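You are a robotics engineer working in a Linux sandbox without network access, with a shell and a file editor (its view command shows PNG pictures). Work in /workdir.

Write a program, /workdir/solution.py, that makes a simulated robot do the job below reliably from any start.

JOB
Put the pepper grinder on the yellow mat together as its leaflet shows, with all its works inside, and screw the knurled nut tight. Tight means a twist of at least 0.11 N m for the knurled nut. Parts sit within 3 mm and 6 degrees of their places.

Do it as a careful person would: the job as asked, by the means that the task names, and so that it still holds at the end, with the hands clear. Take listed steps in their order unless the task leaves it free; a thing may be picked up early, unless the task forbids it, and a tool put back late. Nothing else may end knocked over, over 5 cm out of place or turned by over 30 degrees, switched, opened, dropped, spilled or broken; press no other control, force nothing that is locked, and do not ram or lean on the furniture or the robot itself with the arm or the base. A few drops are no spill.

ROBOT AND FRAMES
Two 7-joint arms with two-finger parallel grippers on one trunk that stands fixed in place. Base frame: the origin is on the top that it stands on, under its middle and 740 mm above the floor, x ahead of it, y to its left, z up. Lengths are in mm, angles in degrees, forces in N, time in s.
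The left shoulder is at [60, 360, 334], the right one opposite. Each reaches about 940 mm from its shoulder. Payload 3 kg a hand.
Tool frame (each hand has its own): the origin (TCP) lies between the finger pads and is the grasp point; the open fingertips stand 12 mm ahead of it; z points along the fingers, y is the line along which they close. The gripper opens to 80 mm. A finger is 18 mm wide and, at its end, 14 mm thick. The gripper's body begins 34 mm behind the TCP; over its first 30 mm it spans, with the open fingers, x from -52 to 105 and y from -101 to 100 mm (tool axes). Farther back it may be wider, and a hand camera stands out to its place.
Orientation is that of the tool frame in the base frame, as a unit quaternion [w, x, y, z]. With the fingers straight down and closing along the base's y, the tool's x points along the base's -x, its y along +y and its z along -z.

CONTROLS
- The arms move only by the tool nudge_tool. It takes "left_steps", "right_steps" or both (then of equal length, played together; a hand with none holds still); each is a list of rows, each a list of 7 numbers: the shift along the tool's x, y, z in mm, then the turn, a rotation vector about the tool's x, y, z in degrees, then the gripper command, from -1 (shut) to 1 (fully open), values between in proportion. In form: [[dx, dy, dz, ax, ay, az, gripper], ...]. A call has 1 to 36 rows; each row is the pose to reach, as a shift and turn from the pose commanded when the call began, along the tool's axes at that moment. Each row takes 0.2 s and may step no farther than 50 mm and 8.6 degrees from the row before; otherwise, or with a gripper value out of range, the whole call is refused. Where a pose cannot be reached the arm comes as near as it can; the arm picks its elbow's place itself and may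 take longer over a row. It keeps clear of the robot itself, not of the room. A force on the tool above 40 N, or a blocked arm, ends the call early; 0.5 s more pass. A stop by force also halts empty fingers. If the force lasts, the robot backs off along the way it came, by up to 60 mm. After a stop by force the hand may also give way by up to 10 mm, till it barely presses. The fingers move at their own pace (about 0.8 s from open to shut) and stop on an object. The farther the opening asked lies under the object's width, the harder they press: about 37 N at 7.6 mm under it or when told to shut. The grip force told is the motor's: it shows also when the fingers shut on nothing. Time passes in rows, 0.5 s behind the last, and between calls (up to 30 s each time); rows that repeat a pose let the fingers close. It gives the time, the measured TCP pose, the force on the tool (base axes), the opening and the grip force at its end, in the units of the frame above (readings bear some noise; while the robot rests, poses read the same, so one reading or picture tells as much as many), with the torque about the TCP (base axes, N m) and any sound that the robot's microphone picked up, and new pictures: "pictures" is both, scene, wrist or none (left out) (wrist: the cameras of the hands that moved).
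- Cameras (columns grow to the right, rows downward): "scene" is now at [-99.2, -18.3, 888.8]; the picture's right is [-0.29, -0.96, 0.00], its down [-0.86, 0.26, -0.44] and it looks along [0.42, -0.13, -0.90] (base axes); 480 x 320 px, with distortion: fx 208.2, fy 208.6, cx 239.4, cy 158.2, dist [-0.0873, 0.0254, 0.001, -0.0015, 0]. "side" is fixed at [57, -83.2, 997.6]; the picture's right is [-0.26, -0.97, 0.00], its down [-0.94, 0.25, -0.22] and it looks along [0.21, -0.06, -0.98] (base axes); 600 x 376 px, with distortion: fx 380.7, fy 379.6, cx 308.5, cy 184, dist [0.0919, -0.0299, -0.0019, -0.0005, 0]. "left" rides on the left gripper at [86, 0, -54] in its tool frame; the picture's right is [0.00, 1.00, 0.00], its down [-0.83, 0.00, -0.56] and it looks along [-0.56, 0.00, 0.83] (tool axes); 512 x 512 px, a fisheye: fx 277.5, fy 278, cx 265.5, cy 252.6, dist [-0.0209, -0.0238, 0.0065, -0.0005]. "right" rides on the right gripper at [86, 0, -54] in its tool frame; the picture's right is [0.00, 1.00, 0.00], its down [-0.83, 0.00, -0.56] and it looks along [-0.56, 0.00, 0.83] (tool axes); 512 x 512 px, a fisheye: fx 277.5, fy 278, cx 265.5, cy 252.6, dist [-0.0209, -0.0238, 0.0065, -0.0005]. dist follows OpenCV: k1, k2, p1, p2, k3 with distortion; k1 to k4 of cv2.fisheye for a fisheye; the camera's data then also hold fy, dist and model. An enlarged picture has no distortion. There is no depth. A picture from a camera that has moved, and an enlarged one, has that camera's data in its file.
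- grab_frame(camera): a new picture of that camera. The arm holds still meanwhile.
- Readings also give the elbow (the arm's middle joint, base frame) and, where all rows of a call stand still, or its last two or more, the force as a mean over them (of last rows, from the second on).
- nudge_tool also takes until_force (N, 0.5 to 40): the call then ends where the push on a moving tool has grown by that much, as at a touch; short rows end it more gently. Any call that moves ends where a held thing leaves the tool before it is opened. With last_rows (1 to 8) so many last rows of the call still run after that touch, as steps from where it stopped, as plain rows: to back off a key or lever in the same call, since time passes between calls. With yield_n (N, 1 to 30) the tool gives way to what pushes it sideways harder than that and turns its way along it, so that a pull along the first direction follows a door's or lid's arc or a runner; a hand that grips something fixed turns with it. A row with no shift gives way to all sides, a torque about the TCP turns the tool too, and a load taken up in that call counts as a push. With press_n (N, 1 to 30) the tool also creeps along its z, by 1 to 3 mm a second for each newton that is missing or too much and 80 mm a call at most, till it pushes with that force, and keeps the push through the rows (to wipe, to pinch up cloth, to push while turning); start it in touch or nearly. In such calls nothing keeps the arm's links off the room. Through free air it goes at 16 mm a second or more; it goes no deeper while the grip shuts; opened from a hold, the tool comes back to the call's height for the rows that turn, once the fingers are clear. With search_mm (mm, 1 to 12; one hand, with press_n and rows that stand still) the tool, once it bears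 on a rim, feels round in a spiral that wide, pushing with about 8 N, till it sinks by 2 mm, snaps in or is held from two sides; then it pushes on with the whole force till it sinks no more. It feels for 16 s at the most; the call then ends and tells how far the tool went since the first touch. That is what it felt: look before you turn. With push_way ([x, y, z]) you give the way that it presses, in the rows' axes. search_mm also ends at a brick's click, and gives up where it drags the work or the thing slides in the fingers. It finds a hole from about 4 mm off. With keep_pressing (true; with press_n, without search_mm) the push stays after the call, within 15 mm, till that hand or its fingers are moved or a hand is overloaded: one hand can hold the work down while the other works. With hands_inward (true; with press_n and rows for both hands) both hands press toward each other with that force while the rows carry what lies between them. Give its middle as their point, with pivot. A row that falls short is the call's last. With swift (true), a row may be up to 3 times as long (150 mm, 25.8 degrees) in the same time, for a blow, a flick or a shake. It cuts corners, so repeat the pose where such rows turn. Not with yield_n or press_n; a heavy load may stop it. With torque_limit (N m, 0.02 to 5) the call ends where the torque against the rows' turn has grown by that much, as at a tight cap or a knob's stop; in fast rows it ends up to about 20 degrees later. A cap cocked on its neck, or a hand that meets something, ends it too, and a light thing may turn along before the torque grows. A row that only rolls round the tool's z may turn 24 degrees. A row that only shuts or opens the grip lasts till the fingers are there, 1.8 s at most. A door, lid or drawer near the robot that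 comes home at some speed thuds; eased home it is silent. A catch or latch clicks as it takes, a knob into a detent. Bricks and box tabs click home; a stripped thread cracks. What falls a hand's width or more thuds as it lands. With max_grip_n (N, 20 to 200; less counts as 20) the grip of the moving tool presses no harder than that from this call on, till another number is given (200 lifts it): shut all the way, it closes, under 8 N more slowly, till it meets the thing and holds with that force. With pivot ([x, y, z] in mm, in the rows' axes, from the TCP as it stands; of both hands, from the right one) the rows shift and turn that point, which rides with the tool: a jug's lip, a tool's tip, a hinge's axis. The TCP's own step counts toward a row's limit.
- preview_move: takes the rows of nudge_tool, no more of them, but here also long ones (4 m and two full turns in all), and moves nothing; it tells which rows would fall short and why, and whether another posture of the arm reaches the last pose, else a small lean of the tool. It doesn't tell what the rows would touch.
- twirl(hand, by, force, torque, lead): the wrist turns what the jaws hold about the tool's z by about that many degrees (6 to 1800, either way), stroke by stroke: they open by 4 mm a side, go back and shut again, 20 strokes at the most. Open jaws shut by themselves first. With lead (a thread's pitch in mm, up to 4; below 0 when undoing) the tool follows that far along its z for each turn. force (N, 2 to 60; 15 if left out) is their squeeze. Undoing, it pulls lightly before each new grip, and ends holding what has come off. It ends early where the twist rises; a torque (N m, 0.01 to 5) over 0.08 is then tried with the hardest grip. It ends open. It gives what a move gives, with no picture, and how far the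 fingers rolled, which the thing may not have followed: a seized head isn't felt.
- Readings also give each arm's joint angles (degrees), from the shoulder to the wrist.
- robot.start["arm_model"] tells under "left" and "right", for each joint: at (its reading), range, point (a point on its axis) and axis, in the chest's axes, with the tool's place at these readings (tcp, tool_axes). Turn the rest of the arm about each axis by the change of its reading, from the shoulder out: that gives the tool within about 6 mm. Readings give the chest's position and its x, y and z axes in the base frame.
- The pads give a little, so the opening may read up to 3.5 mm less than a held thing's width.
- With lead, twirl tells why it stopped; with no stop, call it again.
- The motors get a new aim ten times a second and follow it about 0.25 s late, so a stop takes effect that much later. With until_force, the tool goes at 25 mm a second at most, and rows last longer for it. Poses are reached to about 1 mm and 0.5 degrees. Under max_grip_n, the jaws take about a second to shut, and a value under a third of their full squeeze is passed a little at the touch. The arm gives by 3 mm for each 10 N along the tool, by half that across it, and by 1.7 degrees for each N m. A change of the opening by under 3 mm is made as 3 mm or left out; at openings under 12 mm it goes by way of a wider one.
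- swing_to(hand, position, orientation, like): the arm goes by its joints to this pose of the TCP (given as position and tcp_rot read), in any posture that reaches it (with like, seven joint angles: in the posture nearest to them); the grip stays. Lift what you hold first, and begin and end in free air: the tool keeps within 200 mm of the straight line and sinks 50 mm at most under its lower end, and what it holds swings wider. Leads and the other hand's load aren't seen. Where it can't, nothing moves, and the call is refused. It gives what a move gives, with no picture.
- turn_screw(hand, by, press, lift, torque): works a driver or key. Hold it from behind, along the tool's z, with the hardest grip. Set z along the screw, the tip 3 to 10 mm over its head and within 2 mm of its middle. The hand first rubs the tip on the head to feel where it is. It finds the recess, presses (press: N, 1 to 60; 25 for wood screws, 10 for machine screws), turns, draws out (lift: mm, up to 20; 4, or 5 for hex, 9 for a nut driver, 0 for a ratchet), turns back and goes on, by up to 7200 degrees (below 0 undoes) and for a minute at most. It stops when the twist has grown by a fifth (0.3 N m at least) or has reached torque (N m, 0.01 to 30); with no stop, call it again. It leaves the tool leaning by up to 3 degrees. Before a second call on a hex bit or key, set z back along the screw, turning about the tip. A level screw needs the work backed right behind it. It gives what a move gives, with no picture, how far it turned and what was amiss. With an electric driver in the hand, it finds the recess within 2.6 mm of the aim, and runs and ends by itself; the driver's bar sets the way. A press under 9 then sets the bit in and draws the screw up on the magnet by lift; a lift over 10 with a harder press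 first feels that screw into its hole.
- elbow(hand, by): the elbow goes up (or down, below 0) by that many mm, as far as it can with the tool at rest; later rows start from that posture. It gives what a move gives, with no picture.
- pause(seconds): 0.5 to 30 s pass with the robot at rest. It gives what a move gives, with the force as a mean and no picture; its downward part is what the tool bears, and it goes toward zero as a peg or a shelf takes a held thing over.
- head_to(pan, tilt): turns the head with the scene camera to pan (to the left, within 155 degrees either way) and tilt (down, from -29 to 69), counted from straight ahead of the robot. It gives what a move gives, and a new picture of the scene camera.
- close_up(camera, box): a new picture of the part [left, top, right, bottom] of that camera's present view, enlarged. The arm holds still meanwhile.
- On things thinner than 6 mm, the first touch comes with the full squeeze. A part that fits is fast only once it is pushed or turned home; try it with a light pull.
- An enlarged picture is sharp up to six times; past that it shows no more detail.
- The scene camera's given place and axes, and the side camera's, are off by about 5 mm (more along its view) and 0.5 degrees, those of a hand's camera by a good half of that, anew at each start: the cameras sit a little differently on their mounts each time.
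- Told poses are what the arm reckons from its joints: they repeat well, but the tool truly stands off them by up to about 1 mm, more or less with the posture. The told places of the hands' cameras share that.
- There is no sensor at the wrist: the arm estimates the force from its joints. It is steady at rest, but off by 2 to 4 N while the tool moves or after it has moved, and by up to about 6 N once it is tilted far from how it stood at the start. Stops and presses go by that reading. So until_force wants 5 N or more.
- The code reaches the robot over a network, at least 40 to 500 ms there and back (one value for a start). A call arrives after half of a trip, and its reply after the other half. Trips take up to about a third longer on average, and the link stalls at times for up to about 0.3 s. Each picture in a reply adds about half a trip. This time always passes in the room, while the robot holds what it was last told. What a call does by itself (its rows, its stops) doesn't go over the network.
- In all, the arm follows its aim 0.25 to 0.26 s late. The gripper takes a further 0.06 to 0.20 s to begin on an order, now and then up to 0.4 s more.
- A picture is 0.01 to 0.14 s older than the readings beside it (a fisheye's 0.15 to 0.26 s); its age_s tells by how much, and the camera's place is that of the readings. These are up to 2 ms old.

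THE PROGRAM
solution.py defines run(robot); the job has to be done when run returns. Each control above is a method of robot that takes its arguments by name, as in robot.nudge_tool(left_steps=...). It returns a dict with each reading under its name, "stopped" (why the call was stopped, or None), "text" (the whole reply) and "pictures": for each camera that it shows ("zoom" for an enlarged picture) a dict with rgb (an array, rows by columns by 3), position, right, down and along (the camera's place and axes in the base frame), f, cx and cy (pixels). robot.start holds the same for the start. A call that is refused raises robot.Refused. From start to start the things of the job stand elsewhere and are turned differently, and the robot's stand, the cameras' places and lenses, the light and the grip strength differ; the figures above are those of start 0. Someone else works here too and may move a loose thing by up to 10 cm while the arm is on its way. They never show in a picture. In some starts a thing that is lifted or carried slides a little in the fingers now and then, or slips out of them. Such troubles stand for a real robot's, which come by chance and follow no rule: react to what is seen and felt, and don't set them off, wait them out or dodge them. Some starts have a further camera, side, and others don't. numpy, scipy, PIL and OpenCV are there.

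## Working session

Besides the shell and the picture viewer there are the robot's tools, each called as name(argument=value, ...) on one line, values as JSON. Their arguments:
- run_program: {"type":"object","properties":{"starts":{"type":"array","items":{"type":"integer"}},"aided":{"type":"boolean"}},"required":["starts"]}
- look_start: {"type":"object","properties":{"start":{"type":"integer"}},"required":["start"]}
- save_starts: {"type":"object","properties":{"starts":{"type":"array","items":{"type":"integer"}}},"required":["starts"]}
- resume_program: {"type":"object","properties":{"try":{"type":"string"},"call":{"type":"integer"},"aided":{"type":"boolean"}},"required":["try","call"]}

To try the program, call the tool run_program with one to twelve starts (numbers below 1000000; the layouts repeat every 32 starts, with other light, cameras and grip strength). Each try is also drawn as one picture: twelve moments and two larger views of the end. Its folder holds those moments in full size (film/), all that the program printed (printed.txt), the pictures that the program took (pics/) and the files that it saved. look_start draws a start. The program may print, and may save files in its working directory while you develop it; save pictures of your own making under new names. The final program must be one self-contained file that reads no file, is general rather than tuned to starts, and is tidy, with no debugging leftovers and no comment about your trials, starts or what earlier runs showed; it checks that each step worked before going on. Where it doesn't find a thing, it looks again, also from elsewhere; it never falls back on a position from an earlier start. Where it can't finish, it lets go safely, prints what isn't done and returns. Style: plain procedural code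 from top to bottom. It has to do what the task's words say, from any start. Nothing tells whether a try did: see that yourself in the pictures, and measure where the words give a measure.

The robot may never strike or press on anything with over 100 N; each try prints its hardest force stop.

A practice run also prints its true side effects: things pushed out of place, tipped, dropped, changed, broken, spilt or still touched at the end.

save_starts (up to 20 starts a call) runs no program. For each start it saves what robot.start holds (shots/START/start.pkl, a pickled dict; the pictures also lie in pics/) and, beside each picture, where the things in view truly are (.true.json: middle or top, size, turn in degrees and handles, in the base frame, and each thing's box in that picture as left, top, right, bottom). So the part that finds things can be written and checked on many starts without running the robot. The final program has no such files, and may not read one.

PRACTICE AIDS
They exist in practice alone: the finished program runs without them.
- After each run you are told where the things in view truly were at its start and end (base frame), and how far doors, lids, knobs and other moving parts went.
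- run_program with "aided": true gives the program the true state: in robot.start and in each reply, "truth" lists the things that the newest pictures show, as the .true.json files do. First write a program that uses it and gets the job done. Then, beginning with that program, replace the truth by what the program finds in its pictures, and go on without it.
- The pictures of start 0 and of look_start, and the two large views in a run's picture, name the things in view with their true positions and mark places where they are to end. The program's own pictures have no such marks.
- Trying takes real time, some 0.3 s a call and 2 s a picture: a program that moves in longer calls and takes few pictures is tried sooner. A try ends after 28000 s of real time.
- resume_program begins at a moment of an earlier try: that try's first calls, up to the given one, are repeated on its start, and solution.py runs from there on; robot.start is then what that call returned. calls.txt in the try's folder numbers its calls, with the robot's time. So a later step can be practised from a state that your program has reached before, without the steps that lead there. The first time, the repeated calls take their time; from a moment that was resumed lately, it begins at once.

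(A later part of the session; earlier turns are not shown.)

run_program(starts=[16,17,18,19,20,21])

```text
start 16: the program ran to its end; ended at 1085 s after 546 calls; force stops 0; side effects: none; picture: runs/056_start16/film.png
truly, at the start (base frame, mm): grinder spindle middle [338.0, -108.0, 67.0], turned -150.0 degrees; grinding cone middle [412.0, -93.0, 9.0], turned -51.0 degrees; grinding ring middle [343.0, -288.0, 9.0], turned 36.0 degrees; grinder spring middle [184.0, -124.0, 10.0], turned -35.0 degrees; grinder body middle [158.0, -53.0, 43.0], turned -137.0 degrees; guide bush middle [171.0, -395.0, 6.0], turned -170.0 degrees; grinder head middle [260.0, -330.0, 18.0], turned 1.0 degrees; knurled nut middle [229.0, -157.0, 9.0], turned 177.0 degrees; leaflet middle [571.0, -222.0, 133.0], turned -90.0 degrees; cheese slate middle [375.0, 45.0, 7.0], turned -90.0 degrees; leaflet middle [584.0, 245.0, 133.0], turned -90.0 degrees; goat cheese box middle [375.0, 130.0, 14.0], turned -80.0 degrees; leaflet middle [901.0, 55.0, 133.0], turned 90.0 degrees
truly, at the end (base frame, mm): grinder spindle middle [334.0, -103.0, 67.0], turned 115.0 degrees; grinding cone middle [335.0, -103.0, 15.0], turned -64.0 degrees; grinding ring middle [334.0, -103.0, 15.0], turned -38.0 degrees; grinder spring middle [335.0, -103.0, 33.0], turned -71.0 degrees; grinder body middle [334.0, -102.0, 49.0], turned 21.0 degrees; guide bush middle [334.0, -103.0, 93.0], turned 165.0 degrees; grinder head middle [335.0, -103.0, 110.0], turned 23.0 degrees; knurled nut middle [334.0, -103.0, 136.0], turned -90.0 degrees; cheese slate middle [375.0, 45.0, 7.0], turned -90.0 degrees; cheese safe roof middle [240.0, 82.0, 16.0], turned -90.0 degrees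; goat cheese box middle [375.0, 130.0, 14.0], turned -80.0 degrees; gauze panel middle [338.0, 400.0, 48.0], turned -90.0 degrees; gauze panel middle [296.0, 400.0, 48.0], turned -90.0 degrees; leaflet middle [571.0, -222.0, 133.0], turned -90.0 degrees; gauze panel middle [254.0, 400.0, 48.0], turned -90.0 degrees; gauze panel middle [212.0, 400.0, 48.0], turned -90.0 degrees
Looking round again: the head had to make way.
The pepper grinder is put together and its nut is tight.

start 17: the program ran to its end; ended at 1039 s after 584 calls; force stops 0; side effects: none; picture: runs/056_start17/film.png
truly, at the start (base frame, mm): grinder spindle middle [345.0, -250.0, 67.0], turned -6.0 degrees; grinding cone middle [281.0, -485.0, 9.0], turned 27.0 degrees; grinding ring middle [470.0, -444.0, 9.0], turned 63.0 degrees; grinder spring middle [229.0, -178.0, 10.0], turned -36.0 degrees; grinder body middle [88.0, -198.0, 43.0], turned 19.0 degrees; guide bush middle [263.0, -227.0, 6.0], turned -89.0 degrees; grinder head middle [408.0, -353.0, 18.0], turned -180.0 degrees; knurled nut middle [470.0, -320.0, 9.0], turned 107.0 degrees; leaflet middle [631.0, -272.0, 133.0], turned -87.0 degrees; leaflet middle [634.0, 195.0, 133.0], turned -90.0 degrees; cheese slate middle [425.0, -5.0, 7.0], turned -90.0 degrees; goat cheese box middle [425.0, 80.0, 14.0], turned -80.0 degrees; leaflet middle [951.0, 5.0, 133.0], turned 90.0 degrees
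truly, at the end (base frame, mm): grinder spindle middle [411.0, -170.0, 67.0], turned -80.0 degrees; grinding cone middle [411.0, -170.0, 15.0], turned 8.0 degrees; grinding ring middle [412.0, -170.0, 15.0], turned -95.0 degrees; grinder spring middle [411.0, -170.0, 33.0], turned 146.0 degrees; grinder body middle [412.0, -170.0, 49.0], turned -125.0 degrees; guide bush middle [411.0, -170.0, 92.0], turned 144.0 degrees; grinder head middle [411.0, -170.0, 110.0], turned 98.0 degrees; knurled nut middle [411.0, -170.0, 136.0], turned -153.0 degrees; cheese slate middle [425.0, -5.0, 7.0], turned -90.0 degrees; cheese safe roof middle [290.0, 32.0, 16.0], turned -90.0 degrees; goat cheese box middle [425.0, 80.0, 14.0], turned -80.0 degrees; leaflet middle [631.0, -272.0, 133.0], turned -87.0 degrees; gauze panel middle [346.0, 350.0, 48.0], turned -90.0 degrees; gauze panel middle [388.0, 350.0, 48.0], turned -90.0 degrees; gauze panel middle [304.0, 350.0, 48.0], turned -90.0 degrees; gauze panel middle [262.0, 350.0, 48.0], turned -90.0 degrees
Looking round again: the body slipped out of the fingers.
Looking round again: the nut slipped out of the fingers.
The pepper grinder is put together and its nut is tight.

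start 18: the program ran to its end; ended at 1067 s after 549 calls; force stops 0; side effects: none; picture: runs/056_start18/film.png
truly, at the start (base frame, mm): grinder spindle middle [354.0, -580.0, 67.0], turned 177.0 degrees; grinding cone middle [424.0, -429.0, 9.0], turned -49.0 degrees; grinding ring middle [312.0, -448.0, 9.0], turned 151.0 degrees; grinder spring middle [390.0, -335.0, 10.0], turned 160.0 degrees; grinder body middle [265.0, -333.0, 43.0], turned -137.0 degrees; guide bush middle [225.0, -468.0, 6.0], turned 31.0 degrees; grinder head middle [150.0, -563.0, 18.0], turned -173.0 degrees; knurled nut middle [277.0, -674.0, 9.0], turned 0.0 degrees; leaflet middle [634.0, -5.0, 133.0], turned -90.0 degrees; goat cheese box middle [425.0, -120.0, 14.0], turned -80.0 degrees; gauze panel middle [388.0, 150.0, 48.0], turned -90.0 degrees; cheese slate middle [425.0, -205.0, 7.0], turned -90.0 degrees; cheese safe frame middle [328.0, -5.0, 57.0], turned -90.0 degrees; gauze panel middle [346.0, 150.0, 48.0], turned -90.0 degrees; gauze panel middle [304.0, 150.0, 48.0], turned -90.0 degrees; panel holder middle [325.0, 150.0, 9.0], turned -90.0 degrees
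truly, at the end (base frame, mm): grinder spindle middle [352.0, -586.0, 67.0], turned -42.0 degrees; grinding cone middle [352.0, -586.0, 15.0], turned 48.0 degrees; grinding ring middle [353.0, -586.0, 15.0], turned -114.0 degrees; grinder spring middle [353.0, -585.0, 33.0], turned -118.0 degrees; grinder body middle [352.0, -586.0, 49.0], turned -51.0 degrees; guide bush middle [352.0, -585.0, 92.0], turned 135.0 degrees; grinder head middle [352.0, -585.0, 110.0], turned -45.0 degrees; knurled nut middle [352.0, -586.0, 136.0], turned 11.0 degrees; leaflet middle [620.0, -476.0, 133.0], turned -85.0 degrees; gauze panel middle [346.0, 150.0, 48.0], turned -90.0 degrees; gauze panel middle [388.0, 150.0, 48.0], turned -90.0 degrees; gauze panel middle [304.0, 150.0, 48.0], turned -90.0 degrees; cheese slate middle [425.0, -205.0, 7.0], turned -90.0 degrees; gauze panel middle [262.0, 150.0, 48.0], turned -90.0 degrees
Looking round again: the ring is not where it was.
Looking round again: the ring slipped out of the fingers.
The pepper grinder is put together and its nut is tight.

start 19: the program ran to its end; ended at 999 s after 516 calls; force stops 0; side effects: none; picture: runs/056_start19/film.png
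truly, at the start (base frame, mm): grinder spindle middle [380.0, 4.0, 67.0], turned 55.0 degrees; grinding cone middle [357.0, -114.0, 9.0], turned -48.0 degrees; grinding ring middle [276.0, -366.0, 9.0], turned 26.0 degrees; grinder spring middle [333.0, -344.0, 10.0], turned -129.0 degrees; grinder body middle [145.0, -39.0, 43.0], turned -151.0 degrees; guide bush middle [225.0, -81.0, 6.0], turned 78.0 degrees; grinder head middle [463.0, -291.0, 18.0], turned -70.0 degrees; knurled nut middle [313.0, -216.0, 9.0], turned -109.0 degrees; leaflet middle [637.0, -198.0, 133.0], turned -88.0 degrees; leaflet middle [634.0, 295.0, 133.0], turned -90.0 degrees; cheese slate middle [425.0, 95.0, 7.0], turned -90.0 degrees; goat cheese box middle [425.0, 180.0, 14.0], turned -80.0 degrees; cheese safe roof middle [290.0, 132.0, 16.0], turned -90.0 degrees
truly, at the end (base frame, mm): grinder spindle middle [415.0, -181.0, 67.0], turned -125.0 degrees; grinding cone middle [415.0, -181.0, 15.0], turned -125.0 degrees; grinding ring middle [415.0, -181.0, 15.0], turned 42.0 degrees; grinder spring middle [415.0, -181.0, 33.0], turned -113.0 degrees; grinder body middle [415.0, -181.0, 49.0], turned -74.0 degrees; guide bush middle [414.0, -181.0, 93.0], turned 33.0 degrees; grinder head middle [415.0, -181.0, 110.0], turned 53.0 degrees; knurled nut middle [415.0, -181.0, 136.0], turned -66.0 degrees; leaflet middle [637.0, -198.0, 133.0], turned -88.0 degrees; cheese slate middle [425.0, 95.0, 7.0], turned -90.0 degrees; gauze panel middle [346.0, 450.0, 48.0], turned -90.0 degrees; gauze panel middle [388.0, 450.0, 48.0], turned -90.0 degrees; gauze panel middle [304.0, 450.0, 48.0], turned -90.0 degrees; gauze panel middle [262.0, 450.0, 48.0], turned -90.0 degrees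; cheese safe frame middle [328.0, 295.0, 57.0], turned -90.0 degrees; cheese safe roof middle [290.0, 132.0, 16.0], turned -90.0 degrees
The pepper grinder is put together and its nut is tight.

start 20: the program ran to its end; ended at 1025 s after 476 calls; force stops 0; side effects: none; picture: runs/056_start20/film.png
truly, at the start (base frame, mm): grinder spindle middle [341.0, -479.0, 67.0], turned -66.0 degrees; grinding cone middle [287.0, -592.0, 9.0], turned 18.0 degrees; grinding ring middle [173.0, -611.0, 9.0], turned -173.0 degrees; grinder spring middle [458.0, -506.0, 10.0], turned 147.0 degrees; grinder body middle [442.0, -389.0, 43.0], turned 144.0 degrees; guide bush middle [434.0, -633.0, 6.0], turned 33.0 degrees; grinder head middle [340.0, -381.0, 18.0], turned 35.0 degrees; knurled nut middle [415.0, -563.0, 9.0], turned -83.0 degrees; leaflet middle [634.0, -5.0, 133.0], turned -90.0 degrees; leaflet middle [626.0, -477.0, 133.0], turned -91.0 degrees; goat cheese box middle [425.0, -120.0, 14.0], turned -80.0 degrees; gauze panel middle [388.0, 150.0, 48.0], turned -90.0 degrees; cheese safe frame middle [328.0, -5.0, 57.0], turned -90.0 degrees; cheese slate middle [425.0, -205.0, 7.0], turned -90.0 degrees; gauze panel middle [346.0, 150.0, 48.0], turned -90.0 degrees; gauze panel middle [304.0, 150.0, 48.0], turned -90.0 degrees
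truly, at the end (base frame, mm): grinder spindle middle [361.0, -629.0, 67.0], turned 151.0 degrees; grinding cone middle [361.0, -629.0, 15.0], turned -29.0 degrees; grinding ring middle [361.0, -628.0, 15.0], turned 62.0 degrees; grinder spring middle [361.0, -629.0, 33.0], turned 41.0 degrees; grinder body middle [361.0, -628.0, 49.0], turned -98.0 degrees; guide bush middle [361.0, -629.0, 92.0], turned 130.0 degrees; grinder head middle [361.0, -629.0, 110.0], turned -122.0 degrees; knurled nut middle [361.0, -629.0, 136.0], turned 3.0 degrees; leaflet middle [626.0, -477.0, 133.0], turned -91.0 degrees; gauze panel middle [346.0, 150.0, 48.0], turned -90.0 degrees; gauze panel middle [388.0, 150.0, 48.0], turned -90.0 degrees; gauze panel middle [304.0, 150.0, 48.0], turned -90.0 degrees; gauze panel middle [262.0, 150.0, 48.0], turned -90.0 degrees
The pepper grinder is put together and its nut is tight.

start 21: the program ran to its end; ended at 1046 s after 502 calls; force stops 0; side effects: none; picture: runs/056_start21/film.png
truly, at the start (base frame, mm): grinder spindle middle [392.0, -295.0, 67.0], turned 65.0 degrees; grinding cone middle [262.0, -325.0, 9.0], turned -44.0 degrees; grinding ring middle [144.0, -602.0, 9.0], turned 32.0 degrees; grinder spring middle [370.0, -402.0, 10.0], turned -28.0 degrees; grinder body middle [283.0, -477.0, 43.0], turned -166.0 degrees; guide bush middle [449.0, -580.0, 6.0], turned -107.0 degrees; grinder head middle [466.0, -661.0, 18.0], turned -124.0 degrees; knurled nut middle [475.0, -400.0, 9.0], turned 70.0 degrees; leaflet middle [634.0, -5.0, 133.0], turned -90.0 degrees; goat cheese box middle [425.0, -120.0, 14.0], turned -80.0 degrees; leaflet middle [634.0, -500.0, 133.0], turned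 -90.0 degrees; gauze panel middle [388.0, 150.0, 48.0], turned -90.0 degrees; cheese slate middle [425.0, -205.0, 7.0], turned -90.0 degrees; cheese safe frame middle [328.0, -5.0, 57.0], turned -90.0 degrees; gauze panel middle [346.0, 150.0, 48.0], turned -90.0 degrees; gauze panel middle [304.0, 150.0, 48.0], turned -90.0 degrees
truly, at the end (base frame, mm): grinder spindle middle [344.0, -632.0, 67.0], turned 87.0 degrees; grinding cone middle [344.0, -632.0, 15.0], turned 87.0 degrees; grinding ring middle [344.0, -632.0, 15.0], turned -82.0 degrees; grinder spring middle [344.0, -632.0, 33.0], turned 159.0 degrees; grinder body middle [344.0, -632.0, 49.0], turned 19.0 degrees; guide bush middle [344.0, -632.0, 92.0], turned 42.0 degrees; grinder head middle [344.0, -632.0, 110.0], turned 79.0 degrees; knurled nut middle [344.0, -632.0, 136.0], turned 29.0 degrees; leaflet middle [634.0, -500.0, 133.0], turned -90.0 degrees; gauze panel middle [346.0, 150.0, 48.0], turned -90.0 degrees; gauze panel middle [388.0, 150.0, 48.0], turned -90.0 degrees; gauze panel middle [304.0, 150.0, 48.0], turned -90.0 degrees; gauze panel middle [262.0, 150.0, 48.0], turned -90.0 degrees
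Looking round again: the fingers didn't shut on the bush.
The pepper grinder is put together and its nut is tight.
```

View /workdir/runs/056_start17/film.png

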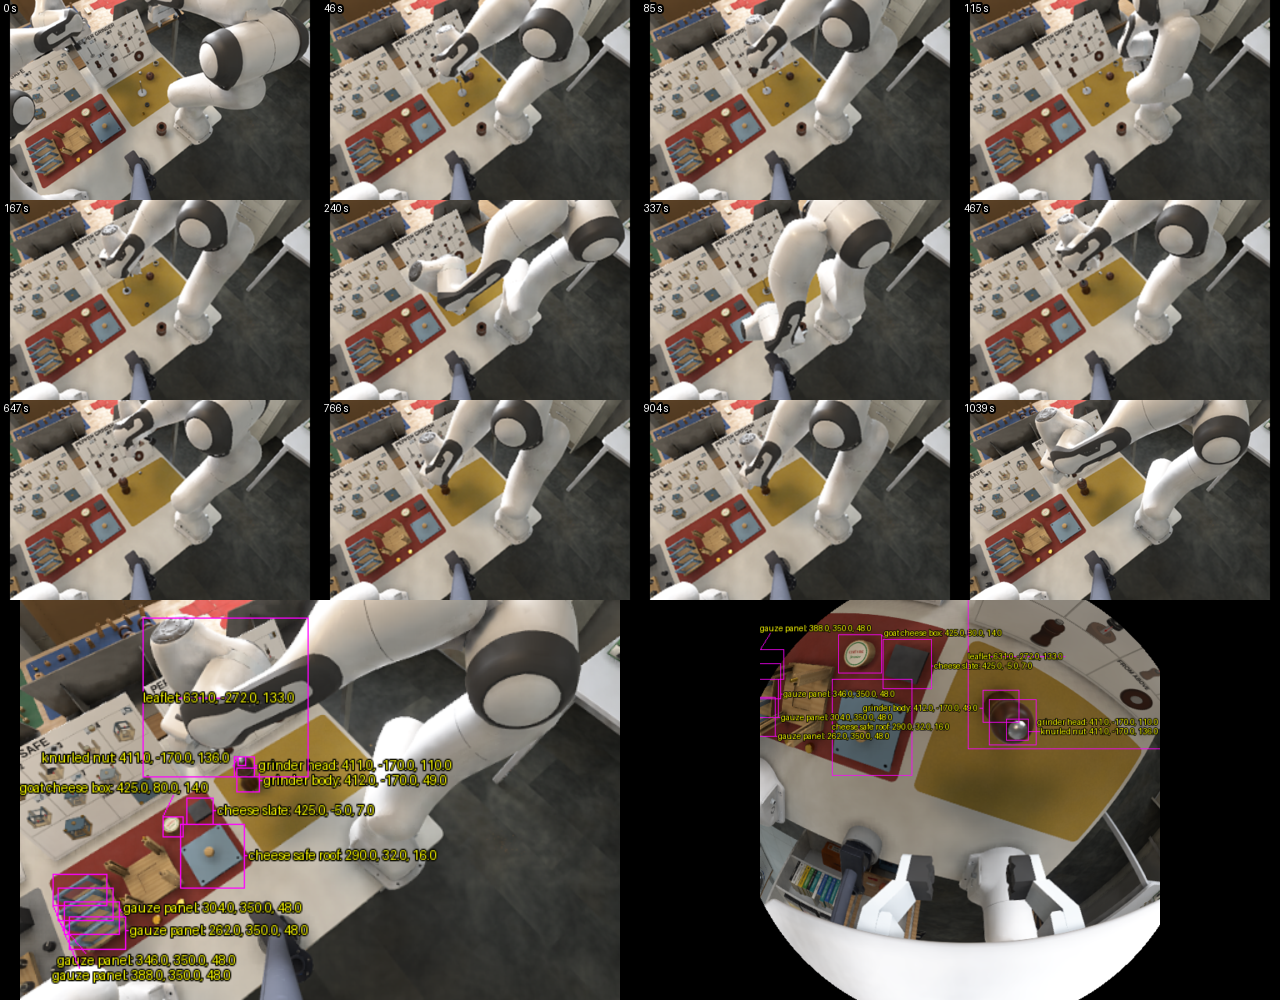

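```bash
cd /workdir; ls runs/056_start17; cat runs/056_start17/printed.txt
```

```text
calls.txt
film
film.png
pics
printed.txt
solution.py
Looking round again: the body slipped out of the fingers.
Looking round again: the nut slipped out of the fingers.
The pepper grinder is put together and its nut is tight.
```

run_program(starts=[22,23,24,25,26,27,28,29,30,31])

```text
start 22: the program ran to its end; ended at 1202 s after 618 calls; force stops 0; side effects: none; picture: runs/057_start22/film.png
truly, at the start (base frame, mm): grinder spindle middle [290.0, -255.0, 67.0], turned -48.0 degrees; grinding cone middle [365.0, -388.0, 9.0], turned -129.0 degrees; grinding ring middle [384.0, -147.0, 9.0], turned -159.0 degrees; grinder spring middle [411.0, -66.0, 10.0], turned -111.0 degrees; grinder body middle [188.0, -241.0, 43.0], turned -24.0 degrees; guide bush middle [440.0, -345.0, 6.0], turned 38.0 degrees; grinder head middle [277.0, -401.0, 18.0], turned -120.0 degrees; knurled nut middle [368.0, -249.0, 9.0], turned -165.0 degrees; leaflet middle [634.0, 195.0, 133.0], turned -90.0 degrees; cheese slate middle [425.0, -5.0, 7.0], turned -90.0 degrees; leaflet middle [638.0, -287.0, 133.0], turned -88.0 degrees; goat cheese box middle [425.0, 80.0, 14.0], turned -80.0 degrees; cheese safe roof middle [290.0, 32.0, 16.0], turned -90.0 degrees; leaflet middle [951.0, 5.0, 133.0], turned 90.0 degrees; cheese safe frame middle [328.0, 195.0, 57.0], turned -90.0 degrees
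truly, at the end (base frame, mm): grinder spindle middle [431.0, -446.0, 67.0], turned -42.0 degrees; grinding cone middle [431.0, -446.0, 15.0], turned 50.0 degrees; grinding ring middle [432.0, -446.0, 15.0], turned -35.0 degrees; grinder spring middle [431.0, -446.0, 33.0], turned -86.0 degrees; grinder body middle [432.0, -447.0, 49.0], turned 39.0 degrees; guide bush middle [432.0, -446.0, 93.0], turned 23.0 degrees; grinder head middle [431.0, -447.0, 110.0], turned 44.0 degrees; knurled nut middle [431.0, -446.0, 136.0], turned 36.0 degrees; leaflet middle [638.0, -287.0, 133.0], turned -88.0 degrees; gauze panel middle [346.0, 350.0, 48.0], turned -90.0 degrees; gauze panel middle [388.0, 350.0, 48.0], turned -90.0 degrees; gauze panel middle [304.0, 350.0, 48.0], turned -90.0 degrees; gauze panel middle [262.0, 350.0, 48.0], turned -90.0 degrees; panel holder middle [325.0, 350.0, 9.0], turned -90.0 degrees; cheese safe frame middle [328.0, 195.0, 57.0], turned -90.0 degrees
Not finished: the knurled nut doesn't get tight. Not fitted: nut.

start 23: the program ran to its end; ended at 1038 s after 571 calls; force stops 0; side effects: none; picture: runs/057_start23/film.png
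truly, at the start (base frame, mm): grinder spindle middle [358.0, -263.0, 67.0], turned 17.0 degrees; grinding cone middle [173.0, -267.0, 9.0], turned -55.0 degrees; grinding ring middle [432.0, 6.0, 9.0], turned -83.0 degrees; grinder spring middle [241.0, -236.0, 10.0], turned 128.0 degrees; grinder body middle [266.0, -121.0, 43.0], turned 101.0 degrees; guide bush middle [333.0, -179.0, 6.0], turned -121.0 degrees; grinder head middle [447.0, -292.0, 18.0], turned -130.0 degrees; knurled nut middle [291.0, -318.0, 9.0], turned 121.0 degrees; leaflet middle [633.0, -182.0, 133.0], turned -92.0 degrees; cheese slate middle [425.0, 95.0, 7.0], turned -90.0 degrees; goat cheese box middle [425.0, 180.0, 14.0], turned -80.0 degrees; leaflet middle [634.0, 295.0, 133.0], turned -90.0 degrees; cheese safe roof middle [290.0, 132.0, 16.0], turned -90.0 degrees; leaflet middle [951.0, 105.0, 133.0], turned 90.0 degrees
truly, at the end (base frame, mm): grinder spindle middle [405.0, -109.0, 67.0], turned -134.0 degrees; grinding cone middle [405.0, -109.0, 15.0], turned 137.0 degrees; grinding ring middle [405.0, -109.0, 15.0], turned 126.0 degrees; grinder body middle [405.0, -109.0, 49.0], turned -101.0 degrees; guide bush middle [405.0, -109.0, 92.0], turned -177.0 degrees; grinder head middle [405.0, -109.0, 110.0], turned -135.0 degrees; knurled nut middle [405.0, -109.0, 136.0], turned -74.0 degrees; cheese slate middle [425.0, 95.0, 7.0], turned -90.0 degrees; leaflet middle [633.0, -182.0, 133.0], turned -92.0 degrees; cheese safe roof middle [290.0, 132.0, 16.0], turned -90.0 degrees; gauze panel middle [346.0, 450.0, 48.0], turned -90.0 degrees; gauze panel middle [388.0, 450.0, 48.0], turned -90.0 degrees; gauze panel middle [304.0, 450.0, 48.0], turned -90.0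 degrees; goat cheese box middle [425.0, 180.0, 14.0], turned -80.0 degrees; gauze panel middle [262.0, 450.0, 48.0], turned -90.0 degrees; cheese safe frame middle [328.0, 295.0, 57.0], turned -90.0 degrees
Looking round again: the body had to make way.
The pepper grinder is put together and its nut is tight.

start 24: the program ran to its end; ended at 900 s after 483 calls; force stops 0; side effects: none; picture: runs/057_start24/film.png
truly, at the start (base frame, mm): grinder spindle middle [261.0, -67.0, 67.0], turned -3.0 degrees; grinding cone middle [233.0, -163.0, 9.0], turned 121.0 degrees; grinding ring middle [368.0, -346.0, 9.0], turned 24.0 degrees; grinder spring middle [335.0, -284.0, 10.0], turned 77.0 degrees; grinder body middle [433.0, -68.0, 43.0], turned 160.0 degrees; guide bush middle [441.0, -313.0, 6.0], turned -7.0 degrees; grinder head middle [423.0, -193.0, 18.0], turned -14.0 degrees; knurled nut middle [307.0, -232.0, 9.0], turned 12.0 degrees; leaflet middle [610.0, -172.0, 133.0], turned -86.0 degrees; cheese slate middle [425.0, 95.0, 7.0], turned -90.0 degrees; goat cheese box middle [425.0, 180.0, 14.0], turned -80.0 degrees; leaflet middle [634.0, 295.0, 133.0], turned -90.0 degrees; cheese safe roof middle [290.0, 132.0, 16.0], turned -90.0 degrees; cheese safe frame middle [328.0, 295.0, 57.0], turned -90.0 degrees
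truly, at the end (base frame, mm): grinder spindle middle [253.0, -68.0, 67.0], turned -131.0 degrees; grinding cone middle [253.0, -68.0, 15.0], turned -41.0 degrees; grinding ring middle [253.0, -67.0, 15.0], turned -52.0 degrees; grinder spring middle [253.0, -68.0, 33.0], turned -84.0 degrees; grinder body middle [253.0, -67.0, 49.0], turned -111.0 degrees; guide bush middle [253.0, -68.0, 92.0], turned -109.0 degrees; grinder head middle [253.0, -68.0, 110.0], turned 47.0 degrees; knurled nut middle [253.0, -68.0, 136.0], turned -55.0 degrees; cheese safe roof middle [290.0, 132.0, 16.0], turned -90.0 degrees; gauze panel middle [346.0, 450.0, 48.0], turned -90.0 degrees; gauze panel middle [388.0, 450.0, 48.0], turned -90.0 degrees; gauze panel middle [304.0, 450.0, 48.0], turned -90.0 degrees; cheese slate middle [425.0, 95.0, 7.0], turned -90.0 degrees; gauze panel middle [262.0, 450.0, 48.0], turned -90.0 degrees; cheese safe frame middle [328.0, 295.0, 57.0], turned -90.0 degrees; thumb nut middle [219.0, 260.0, 8.0], turned -90.0 degrees
The pepper grinder is put together and its nut is tight.

start 25: the program ran to its end; ended at 1370 s after 619 calls; force stops 0; side effects: none; picture: runs/057_start25/film.png
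truly, at the start (base frame, mm): grinder spindle middle [371.0, -219.0, 67.0], turned 113.0 degrees; grinding cone middle [221.0, -102.0, 9.0], turned 72.0 degrees; grinding ring middle [283.0, -292.0, 9.0], turned -161.0 degrees; grinder spring middle [233.0, -242.0, 10.0], turned -24.0 degrees; grinder body middle [333.0, -379.0, 43.0], turned -146.0 degrees; guide bush middle [375.0, -99.0, 6.0], turned 160.0 degrees; grinder head middle [277.0, -165.0, 18.0], turned -169.0 degrees; knurled nut middle [276.0, -238.0, 9.0], turned 19.0 degrees; leaflet middle [614.0, -150.0, 133.0], turned -92.0 degrees; cheese slate middle [425.0, 95.0, 7.0], turned -90.0 degrees
truly, at the end (base frame, mm): grinder spindle middle [412.0, -206.0, 67.0], turned -86.0 degrees; grinding cone middle [412.0, -206.0, 15.0], turned -84.0 degrees; grinding ring middle [412.0, -206.0, 15.0], turned -25.0 degrees; grinder spring middle [412.0, -206.0, 33.0], turned -126.0 degrees; grinder body middle [412.0, -206.0, 49.0], turned 62.0 degrees; guide bush middle [412.0, -206.0, 92.0], turned -34.0 degrees; grinder head middle [412.0, -206.0, 110.0], turned 86.0 degrees; knurled nut middle [412.0, -206.0, 136.0], turned 21.0 degrees; leaflet middle [614.0, -150.0, 133.0], turned -92.0 degrees; gauze panel middle [346.0, 450.0, 48.0], turned -90.0 degrees; gauze panel middle [388.0, 450.0, 48.0], turned -90.0 degrees; gauze panel middle [304.0, 450.0, 48.0], turned -90.0 degrees; cheese slate middle [425.0, 95.0, 7.0], turned -90.0 degrees; gauze panel middle [262.0, 450.0, 48.0], turned -90.0 degrees; cheese safe frame middle [328.0, 295.0, 57.0], turned -90.0 degrees; cheese safe roof middle [290.0, 132.0, 16.0], turned -90.0 degrees
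Looking round again: the cone slipped out of the fingers.
Looking round again: the nut slipped out of the fingers.
The pepper grinder is put together and its nut is tight.

start 26: the program ran to its end; ended at 934 s after 529 calls; force stops 0; side effects: none; picture: runs/057_start26/film.png
truly, at the start (base frame, mm): grinder spindle middle [244.0, -307.0, 67.0], turned -156.0 degrees; grinding cone middle [291.0, -102.0, 9.0], turned 170.0 degrees; grinding ring middle [221.0, -44.0, 9.0], turned -71.0 degrees; grinder spring middle [418.0, -73.0, 10.0], turned 81.0 degrees; grinder body middle [304.0, -187.0, 43.0], turned 115.0 degrees; guide bush middle [409.0, -230.0, 6.0], turned 24.0 degrees; grinder head middle [444.0, -319.0, 18.0], turned 90.0 degrees; knurled nut middle [351.0, -399.0, 9.0], turned 162.0 degrees; leaflet middle [604.0, -195.0, 133.0], turned -94.0 degrees; cheese slate middle [425.0, 95.0, 7.0], turned -90.0 degrees; leaflet middle [634.0, 295.0, 133.0], turned -90.0 degrees; goat cheese box middle [425.0, 180.0, 14.0], turned -80.0 degrees; leaflet middle [951.0, 105.0, 133.0], turned 90.0 degrees
truly, at the end (base frame, mm): grinder spindle middle [402.0, -151.0, 67.0], turned -21.0 degrees; grinding cone middle [402.0, -151.0, 15.0], turned -108.0 degrees; grinding ring middle [402.0, -152.0, 15.0], turned 108.0 degrees; grinder spring middle [402.0, -151.0, 33.0], turned -62.0 degrees; grinder body middle [402.0, -151.0, 49.0], turned -67.0 degrees; guide bush middle [402.0, -151.0, 92.0], turned 99.0 degrees; grinder head middle [402.0, -151.0, 110.0], turned -23.0 degrees; knurled nut middle [402.0, -151.0, 136.0], turned 57.0 degrees; leaflet middle [604.0, -195.0, 133.0], turned -94.0 degrees; cheese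 slate middle [425.0, 95.0, 7.0], turned -90.0 degrees; cheese safe roof middle [290.0, 132.0, 16.0], turned -90.0 degrees; gauze panel middle [346.0, 450.0, 48.0], turned -90.0 degrees; gauze panel middle [388.0, 450.0, 48.0], turned -90.0 degrees; gauze panel middle [304.0, 450.0, 48.0], turned -90.0 degrees; gauze panel middle [262.0, 450.0, 48.0], turned -90.0 degrees; goat cheese box middle [425.0, 180.0, 14.0], turned -80.0 degrees
The pepper grinder is put together and its nut is tight.

start 27: the program ran to its end; ended at 1269 s after 573 calls; force stops 0; side effects: none; picture: runs/057_start27/film.png
truly, at the start (base frame, mm): grinder spindle middle [362.0, -378.0, 67.0], turned 180.0 degrees; grinding cone middle [174.0, -538.0, 9.0], turned -84.0 degrees; grinding ring middle [397.0, -502.0, 9.0], turned -118.0 degrees; grinder spring middle [316.0, -582.0, 10.0], turned 126.0 degrees; grinder body middle [267.0, -353.0, 43.0], turned -4.0 degrees; guide bush middle [348.0, -439.0, 6.0], turned 93.0 degrees; grinder head middle [186.0, -623.0, 18.0], turned -52.0 degrees; knurled nut middle [369.0, -644.0, 9.0], turned -148.0 degrees; leaflet middle [634.0, -5.0, 133.0], turned -90.0 degrees; leaflet middle [626.0, -477.0, 133.0], turned -94.0 degrees; goat cheese box middle [425.0, -120.0, 14.0], turned -80.0 degrees; cheese slate middle [425.0, -205.0, 7.0], turned -90.0 degrees; cheese safe frame middle [328.0, -5.0, 57.0], turned -90.0 degrees; gauze panel middle [388.0, 150.0, 48.0], turned -90.0 degrees; gauze panel middle [346.0, 150.0, 48.0], turned -90.0 degrees; cheese safe roof middle [290.0, -168.0, 16.0], turned -90.0 degrees
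truly, at the end (base frame, mm): grinder spindle middle [437.0, -368.0, 67.0], turned -47.0 degrees; grinding cone middle [438.0, -368.0, 15.0], turned 132.0 degrees; grinding ring middle [437.0, -368.0, 15.0], turned -24.0 degrees; grinder spring middle [438.0, -368.0, 33.0], turned -145.0 degrees; grinder body middle [437.0, -368.0, 49.0], turned 41.0 degrees; guide bush middle [437.0, -368.0, 93.0], turned 138.0 degrees; grinder head middle [437.0, -368.0, 110.0], turned 41.0 degrees; knurled nut middle [437.0, -368.0, 136.0], turned 175.0 degrees; cheese slate middle [425.0, -205.0, 7.0], turned -90.0 degrees; leaflet middle [626.0, -477.0, 133.0], turned -94.0 degrees; cheese safe roof middle [290.0, -168.0, 16.0], turned -90.0 degrees; goat cheese box middle [425.0, -120.0, 14.0], turned -80.0 degrees; gauze panel middle [346.0, 150.0, 48.0], turned -90.0 degrees; gauze panel middle [388.0, 150.0, 48.0], turned -90.0 degrees; gauze panel middle [304.0, 150.0, 48.0], turned -90.0 degrees; gauze panel middle [262.0, 150.0, 48.0], turned -90.0 degrees
Looking round again: the body is not where it was.
The pepper grinder is put together and its nut is tight.

start 28: the program ran to its end; ended at 1360 s after 695 calls; force stops 0; side effects: none; picture: runs/057_start28/film.png
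truly, at the start (base frame, mm): grinder spindle middle [291.0, -266.0, 67.0], turned -86.0 degrees; grinding cone middle [184.0, -300.0, 9.0], turned -137.0 degrees; grinding ring middle [181.0, -620.0, 9.0], turned 139.0 degrees; grinder spring middle [300.0, -428.0, 10.0], turned 121.0 degrees; grinder body middle [364.0, -415.0, 43.0], turned 131.0 degrees; guide bush middle [335.0, -544.0, 6.0], turned -110.0 degrees; grinder head middle [363.0, -188.0, 18.0], turned -88.0 degrees; knurled nut middle [467.0, -264.0, 9.0], turned 156.0 degrees; cheese slate middle [425.0, -105.0, 7.0], turned -90.0 degrees; goat cheese box middle [425.0, -20.0, 14.0], turned -80.0 degrees; leaflet middle [634.0, -400.0, 133.0], turned -90.0 degrees; leaflet middle [634.0, 95.0, 133.0], turned -90.0 degrees; cheese safe roof middle [290.0, -68.0, 16.0], turned -90.0 degrees; cheese safe frame middle [328.0, 95.0, 57.0], turned -90.0 degrees
truly, at the end (base frame, mm): grinder spindle middle [434.0, -546.0, 67.0], turned 53.0 degrees; grinding cone middle [434.0, -546.0, 15.0], turned -37.0 degrees; grinding ring middle [434.0, -545.0, 15.0], turned 94.0 degrees; grinder spring middle [433.0, -546.0, 33.0], turned 21.0 degrees; grinder body middle [434.0, -545.0, 49.0], turned 56.0 degrees; guide bush middle [434.0, -545.0, 92.0], turned -69.0 degrees; grinder head middle [434.0, -546.0, 110.0], turned -40.0 degrees; knurled nut middle [434.0, -546.0, 136.0], turned 105.0 degrees; leaflet middle [634.0, -400.0, 133.0], turned -90.0 degrees; gauze panel middle [346.0, 250.0, 48.0], turned -90.0 degrees; gauze panel middle [388.0, 250.0, 48.0], turned -90.0 degrees; gauze panel middle [304.0, 250.0, 48.0], turned -90.0 degrees; gauze panel middle [262.0, 250.0, 48.0], turned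 -90.0 degrees; panel holder middle [325.0, 250.0, 9.0], turned -90.0 degrees
Looking round again: the cone slipped out of the fingers.
Looking round again: the head slipped out of the fingers.
Looking round again: the toppled head has been turned.
Looking round again: the toppled head has been turned.
The pepper grinder is put together and its nut is tight.

start 29: the program ran to its end; ended at 1374 s after 726 calls; force stops 0; side effects: none; picture: runs/057_start29/film.png
truly, at the start (base frame, mm): grinder spindle middle [242.0, -6.0, 67.0], turned 57.0 degrees; grinding cone middle [211.0, -196.0, 9.0], turned -2.0 degrees; grinding ring middle [412.0, -20.0, 9.0], turned 177.0 degrees; grinder spring middle [242.0, -134.0, 10.0], turned 138.0 degrees; grinder body middle [363.0, -157.0, 43.0], turned -146.0 degrees; guide bush middle [295.0, -181.0, 6.0], turned 173.0 degrees; grinder head middle [199.0, -284.0, 18.0], turned 152.0 degrees; knurled nut middle [464.0, -241.0, 9.0], turned -65.0 degrees; leaflet middle [634.0, 295.0, 133.0], turned -90.0 degrees; cheese slate middle [425.0, 95.0, 7.0], turned -90.0 degrees; goat cheese box middle [425.0, 180.0, 14.0], turned -80.0 degrees; leaflet middle [606.0, -168.0, 133.0], turned -88.0 degrees; cheese safe roof middle [290.0, 132.0, 16.0], turned -90.0 degrees; cheese safe frame middle [328.0, 295.0, 57.0], turned -90.0 degrees
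truly, at the end (base frame, mm): grinder spindle middle [423.0, -346.0, 67.0], turned -117.0 degrees; grinding cone middle [423.0, -346.0, 15.0], turned -119.0 degrees; grinding ring middle [423.0, -346.0, 15.0], turned -114.0 degrees; grinder spring middle [423.0, -346.0, 33.0], turned 69.0 degrees; grinder body middle [423.0, -345.0, 49.0], turned 162.0 degrees; guide bush middle [422.0, -345.0, 92.0], turned -3.0 degrees; grinder head middle [423.0, -346.0, 110.0], turned 60.0 degrees; knurled nut middle [423.0, -346.0, 136.0], turned 69.0 degrees; leaflet middle [606.0, -168.0, 133.0], turned -88.0 degrees; gauze panel middle [346.0, 450.0, 48.0], turned -90.0 degrees; gauze panel middle [388.0, 450.0, 48.0], turned -90.0 degrees; gauze panel middle [304.0, 450.0, 48.0], turned -90.0 degrees; gauze panel middle [262.0, 450.0, 48.0], turned -90.0 degrees; cheese safe frame middle [328.0, 295.0, 57.0], turned -90.0 degrees; panel holder middle [325.0, 450.0, 9.0], turned -90.0 degrees; thumb nut middle [219.0, 330.0, 8.0], turned -90.0 degrees
Looking round again: the spindle slipped out of the fingers.
Looking round again: the spindle slipped out of the fingers.
Looking round again: the toppled spindle has been turned.
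Looking round again: the toppled spindle has been turned.
Looking round again: the ring slipped out of the fingers.
Looking round again: the fingers didn't shut on the bush.
Looking round again: the head slipped out of the fingers.
The pepper grinder is put together and its nut is tight.

start 30: the program ran to its end; ended at 1147 s after 530 calls; force stops 0; side effects: none; picture: runs/057_start30/film.png
truly, at the start (base frame, mm): grinder spindle middle [333.0, -172.0, 67.0], turned 177.0 degrees; grinding cone middle [446.0, -201.0, 9.0], turned 54.0 degrees; grinding ring middle [244.0, -193.0, 9.0], turned 85.0 degrees; grinder spring middle [273.0, -293.0, 10.0], turned 175.0 degrees; grinder body middle [465.0, -56.0, 43.0], turned 106.0 degrees; guide bush middle [432.0, -263.0, 6.0], turned 58.0 degrees; grinder head middle [180.0, -108.0, 18.0], turned -171.0 degrees; knurled nut middle [378.0, -49.0, 9.0], turned 71.0 degrees; leaflet middle [638.0, -183.0, 133.0], turned -89.0 degrees; leaflet middle [634.0, 295.0, 133.0], turned -90.0 degrees; cheese slate middle [425.0, 95.0, 7.0], turned -90.0 degrees; goat cheese box middle [425.0, 180.0, 14.0], turned -80.0 degrees; leaflet middle [951.0, 105.0, 133.0], turned 90.0 degrees; leaflet middle [866.0, -500.0, 133.0], turned 90.0 degrees
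truly, at the end (base frame, mm): grinder spindle middle [387.0, -144.0, 67.0], turned 166.0 degrees; grinding cone middle [387.0, -143.0, 15.0], turned 166.0 degrees; grinding ring middle [386.0, -144.0, 15.0], turned -50.0 degrees; grinder body middle [386.0, -144.0, 49.0], turned -75.0 degrees; guide bush middle [386.0, -144.0, 92.0], turned -42.0 degrees; grinder head middle [387.0, -144.0, 110.0], turned -18.0 degrees; knurled nut middle [387.0, -144.0, 136.0], turned 166.0 degrees; cheese slate middle [425.0, 95.0, 7.0], turned -90.0 degrees; leaflet middle [638.0, -183.0, 133.0], turned -89.0 degrees; cheese safe roof middle [290.0, 132.0, 16.0], turned -90.0 degrees; gauze panel middle [346.0, 450.0, 48.0], turned -90.0 degrees; gauze panel middle [388.0, 450.0, 48.0], turned -90.0 degrees; gauze panel middle [304.0, 450.0, 48.0], turned -90.0 degrees; gauze panel middle [262.0, 450.0, 48.0], turned -90.0 degrees; goat cheese box middle [425.0, 180.0, 14.0], turned -80.0 degrees; cheese safe frame middle [328.0, 295.0, 57.0], turned -90.0 degrees
Looking round again: the bush is not where it was.
The pepper grinder is put together and its nut is tight.

start 31: the program ran to its end; ended at 865 s after 482 calls; force stops 0; side effects: none; picture: runs/057_start31/film.png
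truly, at the start (base frame, mm): grinder spindle middle [282.0, -132.0, 67.0], turned 68.0 degrees; grinding cone middle [476.0, -38.0, 9.0], turned 144.0 degrees; grinding ring middle [243.0, -320.0, 9.0], turned 68.0 degrees; grinder spring middle [351.0, -171.0, 10.0], turned -122.0 degrees; grinder body middle [461.0, -130.0, 43.0], turned 55.0 degrees; guide bush middle [301.0, -230.0, 6.0], turned -150.0 degrees; grinder head middle [358.0, -349.0, 18.0], turned -74.0 degrees; knurled nut middle [249.0, -262.0, 9.0], turned -30.0 degrees; leaflet middle [634.0, -200.0, 133.0], turned -90.0 degrees; cheese slate middle [425.0, 95.0, 7.0], turned -90.0 degrees; goat cheese box middle [425.0, 180.0, 14.0], turned -80.0 degrees; leaflet middle [634.0, 295.0, 133.0], turned -90.0 degrees; cheese safe roof middle [290.0, 132.0, 16.0], turned -90.0 degrees
truly, at the end (base frame, mm): grinder spindle middle [315.0, -68.0, 67.0], turned -89.0 degrees; grinding cone middle [315.0, -68.0, 15.0], turned -89.0 degrees; grinding ring middle [314.0, -67.0, 15.0], turned 33.0 degrees; grinder spring middle [315.0, -68.0, 33.0], turned 76.0 degrees; grinder body middle [314.0, -68.0, 49.0], turned -47.0 degrees; guide bush middle [315.0, -68.0, 92.0], turned 66.0 degrees; grinder head middle [315.0, -68.0, 110.0], turned 178.0 degrees; knurled nut middle [315.0, -68.0, 136.0], turned 73.0 degrees; cheese safe roof middle [290.0, 132.0, 16.0], turned -90.0 degrees; cheese slate middle [425.0, 95.0, 7.0], turned -90.0 degrees; gauze panel middle [346.0, 450.0, 48.0], turned -90.0 degrees; gauze panel middle [388.0, 450.0, 48.0], turned -90.0 degrees; gauze panel middle [304.0, 450.0, 48.0], turned -90.0 degrees; gauze panel middle [262.0, 450.0, 48.0], turned -90.0 degrees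; goat cheese box middle [425.0, 180.0, 14.0], turned -80.0 degrees; cheese safe frame middle [328.0, 295.0, 57.0], turned -90.0 degrees
The pepper grinder is put together and its nut is tight.
```

```bash
cd /workdir; awk '{print $1,$2,$4}' runs/057_start22/calls.txt | awk '$3!="nudge_tool"' | tail -60 | tr '\n' ';'; echo; ls runs/057_start22/pics | tail -50 | grep png | tr '\n' ' '; ls runs/057_start23/pics | grep png | wc -l
```

```text
273 535.2 close_up;274 535.8 close_up;276 541.9 swing_to;277 542.1 preview_move;279 551.1 close_up;285 561.2 close_up;286 564.2 swing_to;287 564.5 preview_move;290 568.3 close_up;292 570.8 close_up;293 571.8 close_up;300 586.9 swing_to;301 587.1 preview_move;304 590.9 close_up;305 591.5 close_up;307 597.9 swing_to;308 598.1 preview_move;310 604.9 close_up;316 613.4 close_up;317 617.7 swing_to;318 617.9 preview_move;320 624.7 close_up;326 636.6 swing_to;327 636.8 preview_move;329 643.6 close_up;331 647.9 swing_to;332 648.1 preview_move;334 655.5 close_up;336 661.6 swing_to;337 661.9 preview_move;339 669.3 close_up;341 675.4 swing_to;342 675.6 preview_move;344 683.0 close_up;346 697.4 swing_to;347 697.6 preview_move;349 704.4 close_up;355 713.1 close_up;356 717.7 swing_to;357 717.9 preview_move;360 721.8 close_up;362 724.2 close_up;363 725.5 close_up;373 750.4 close_up;382 773.1 close_up;391 795.6 close_up;400 818.2 close_up;409 840.9 close_up;418 863.4 close_up;427 886.1 close_up;436 908.5 close_up;453 938.6 close_up;470 965.0 close_up;492 1002.0 close_up;501 1012.8 close_up;510 1023.3 close_up;532 1059.7 close_up;554 1096.3 close_up;576 1133.2 close_up;596 1166.2 close_up;
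377_zoom.png 382_zoom.png 387_zoom.png 393_zoom.png 399_zoom.png 404_zoom.png 406_zoom.png 407_zoom.png 418_zoom.png 428_zoom.png 437_zoom.png 447_zoom.png 456_zoom.png 466_zoom.png 475_zoom.png 484_zoom.png 502_zoom.png 520_zoom.png 542_zoom.png 552_zoom.png 561_zoom.png 583_zoom.png 606_zoom.png 629_zoom.png 649_zoom.png 128
```

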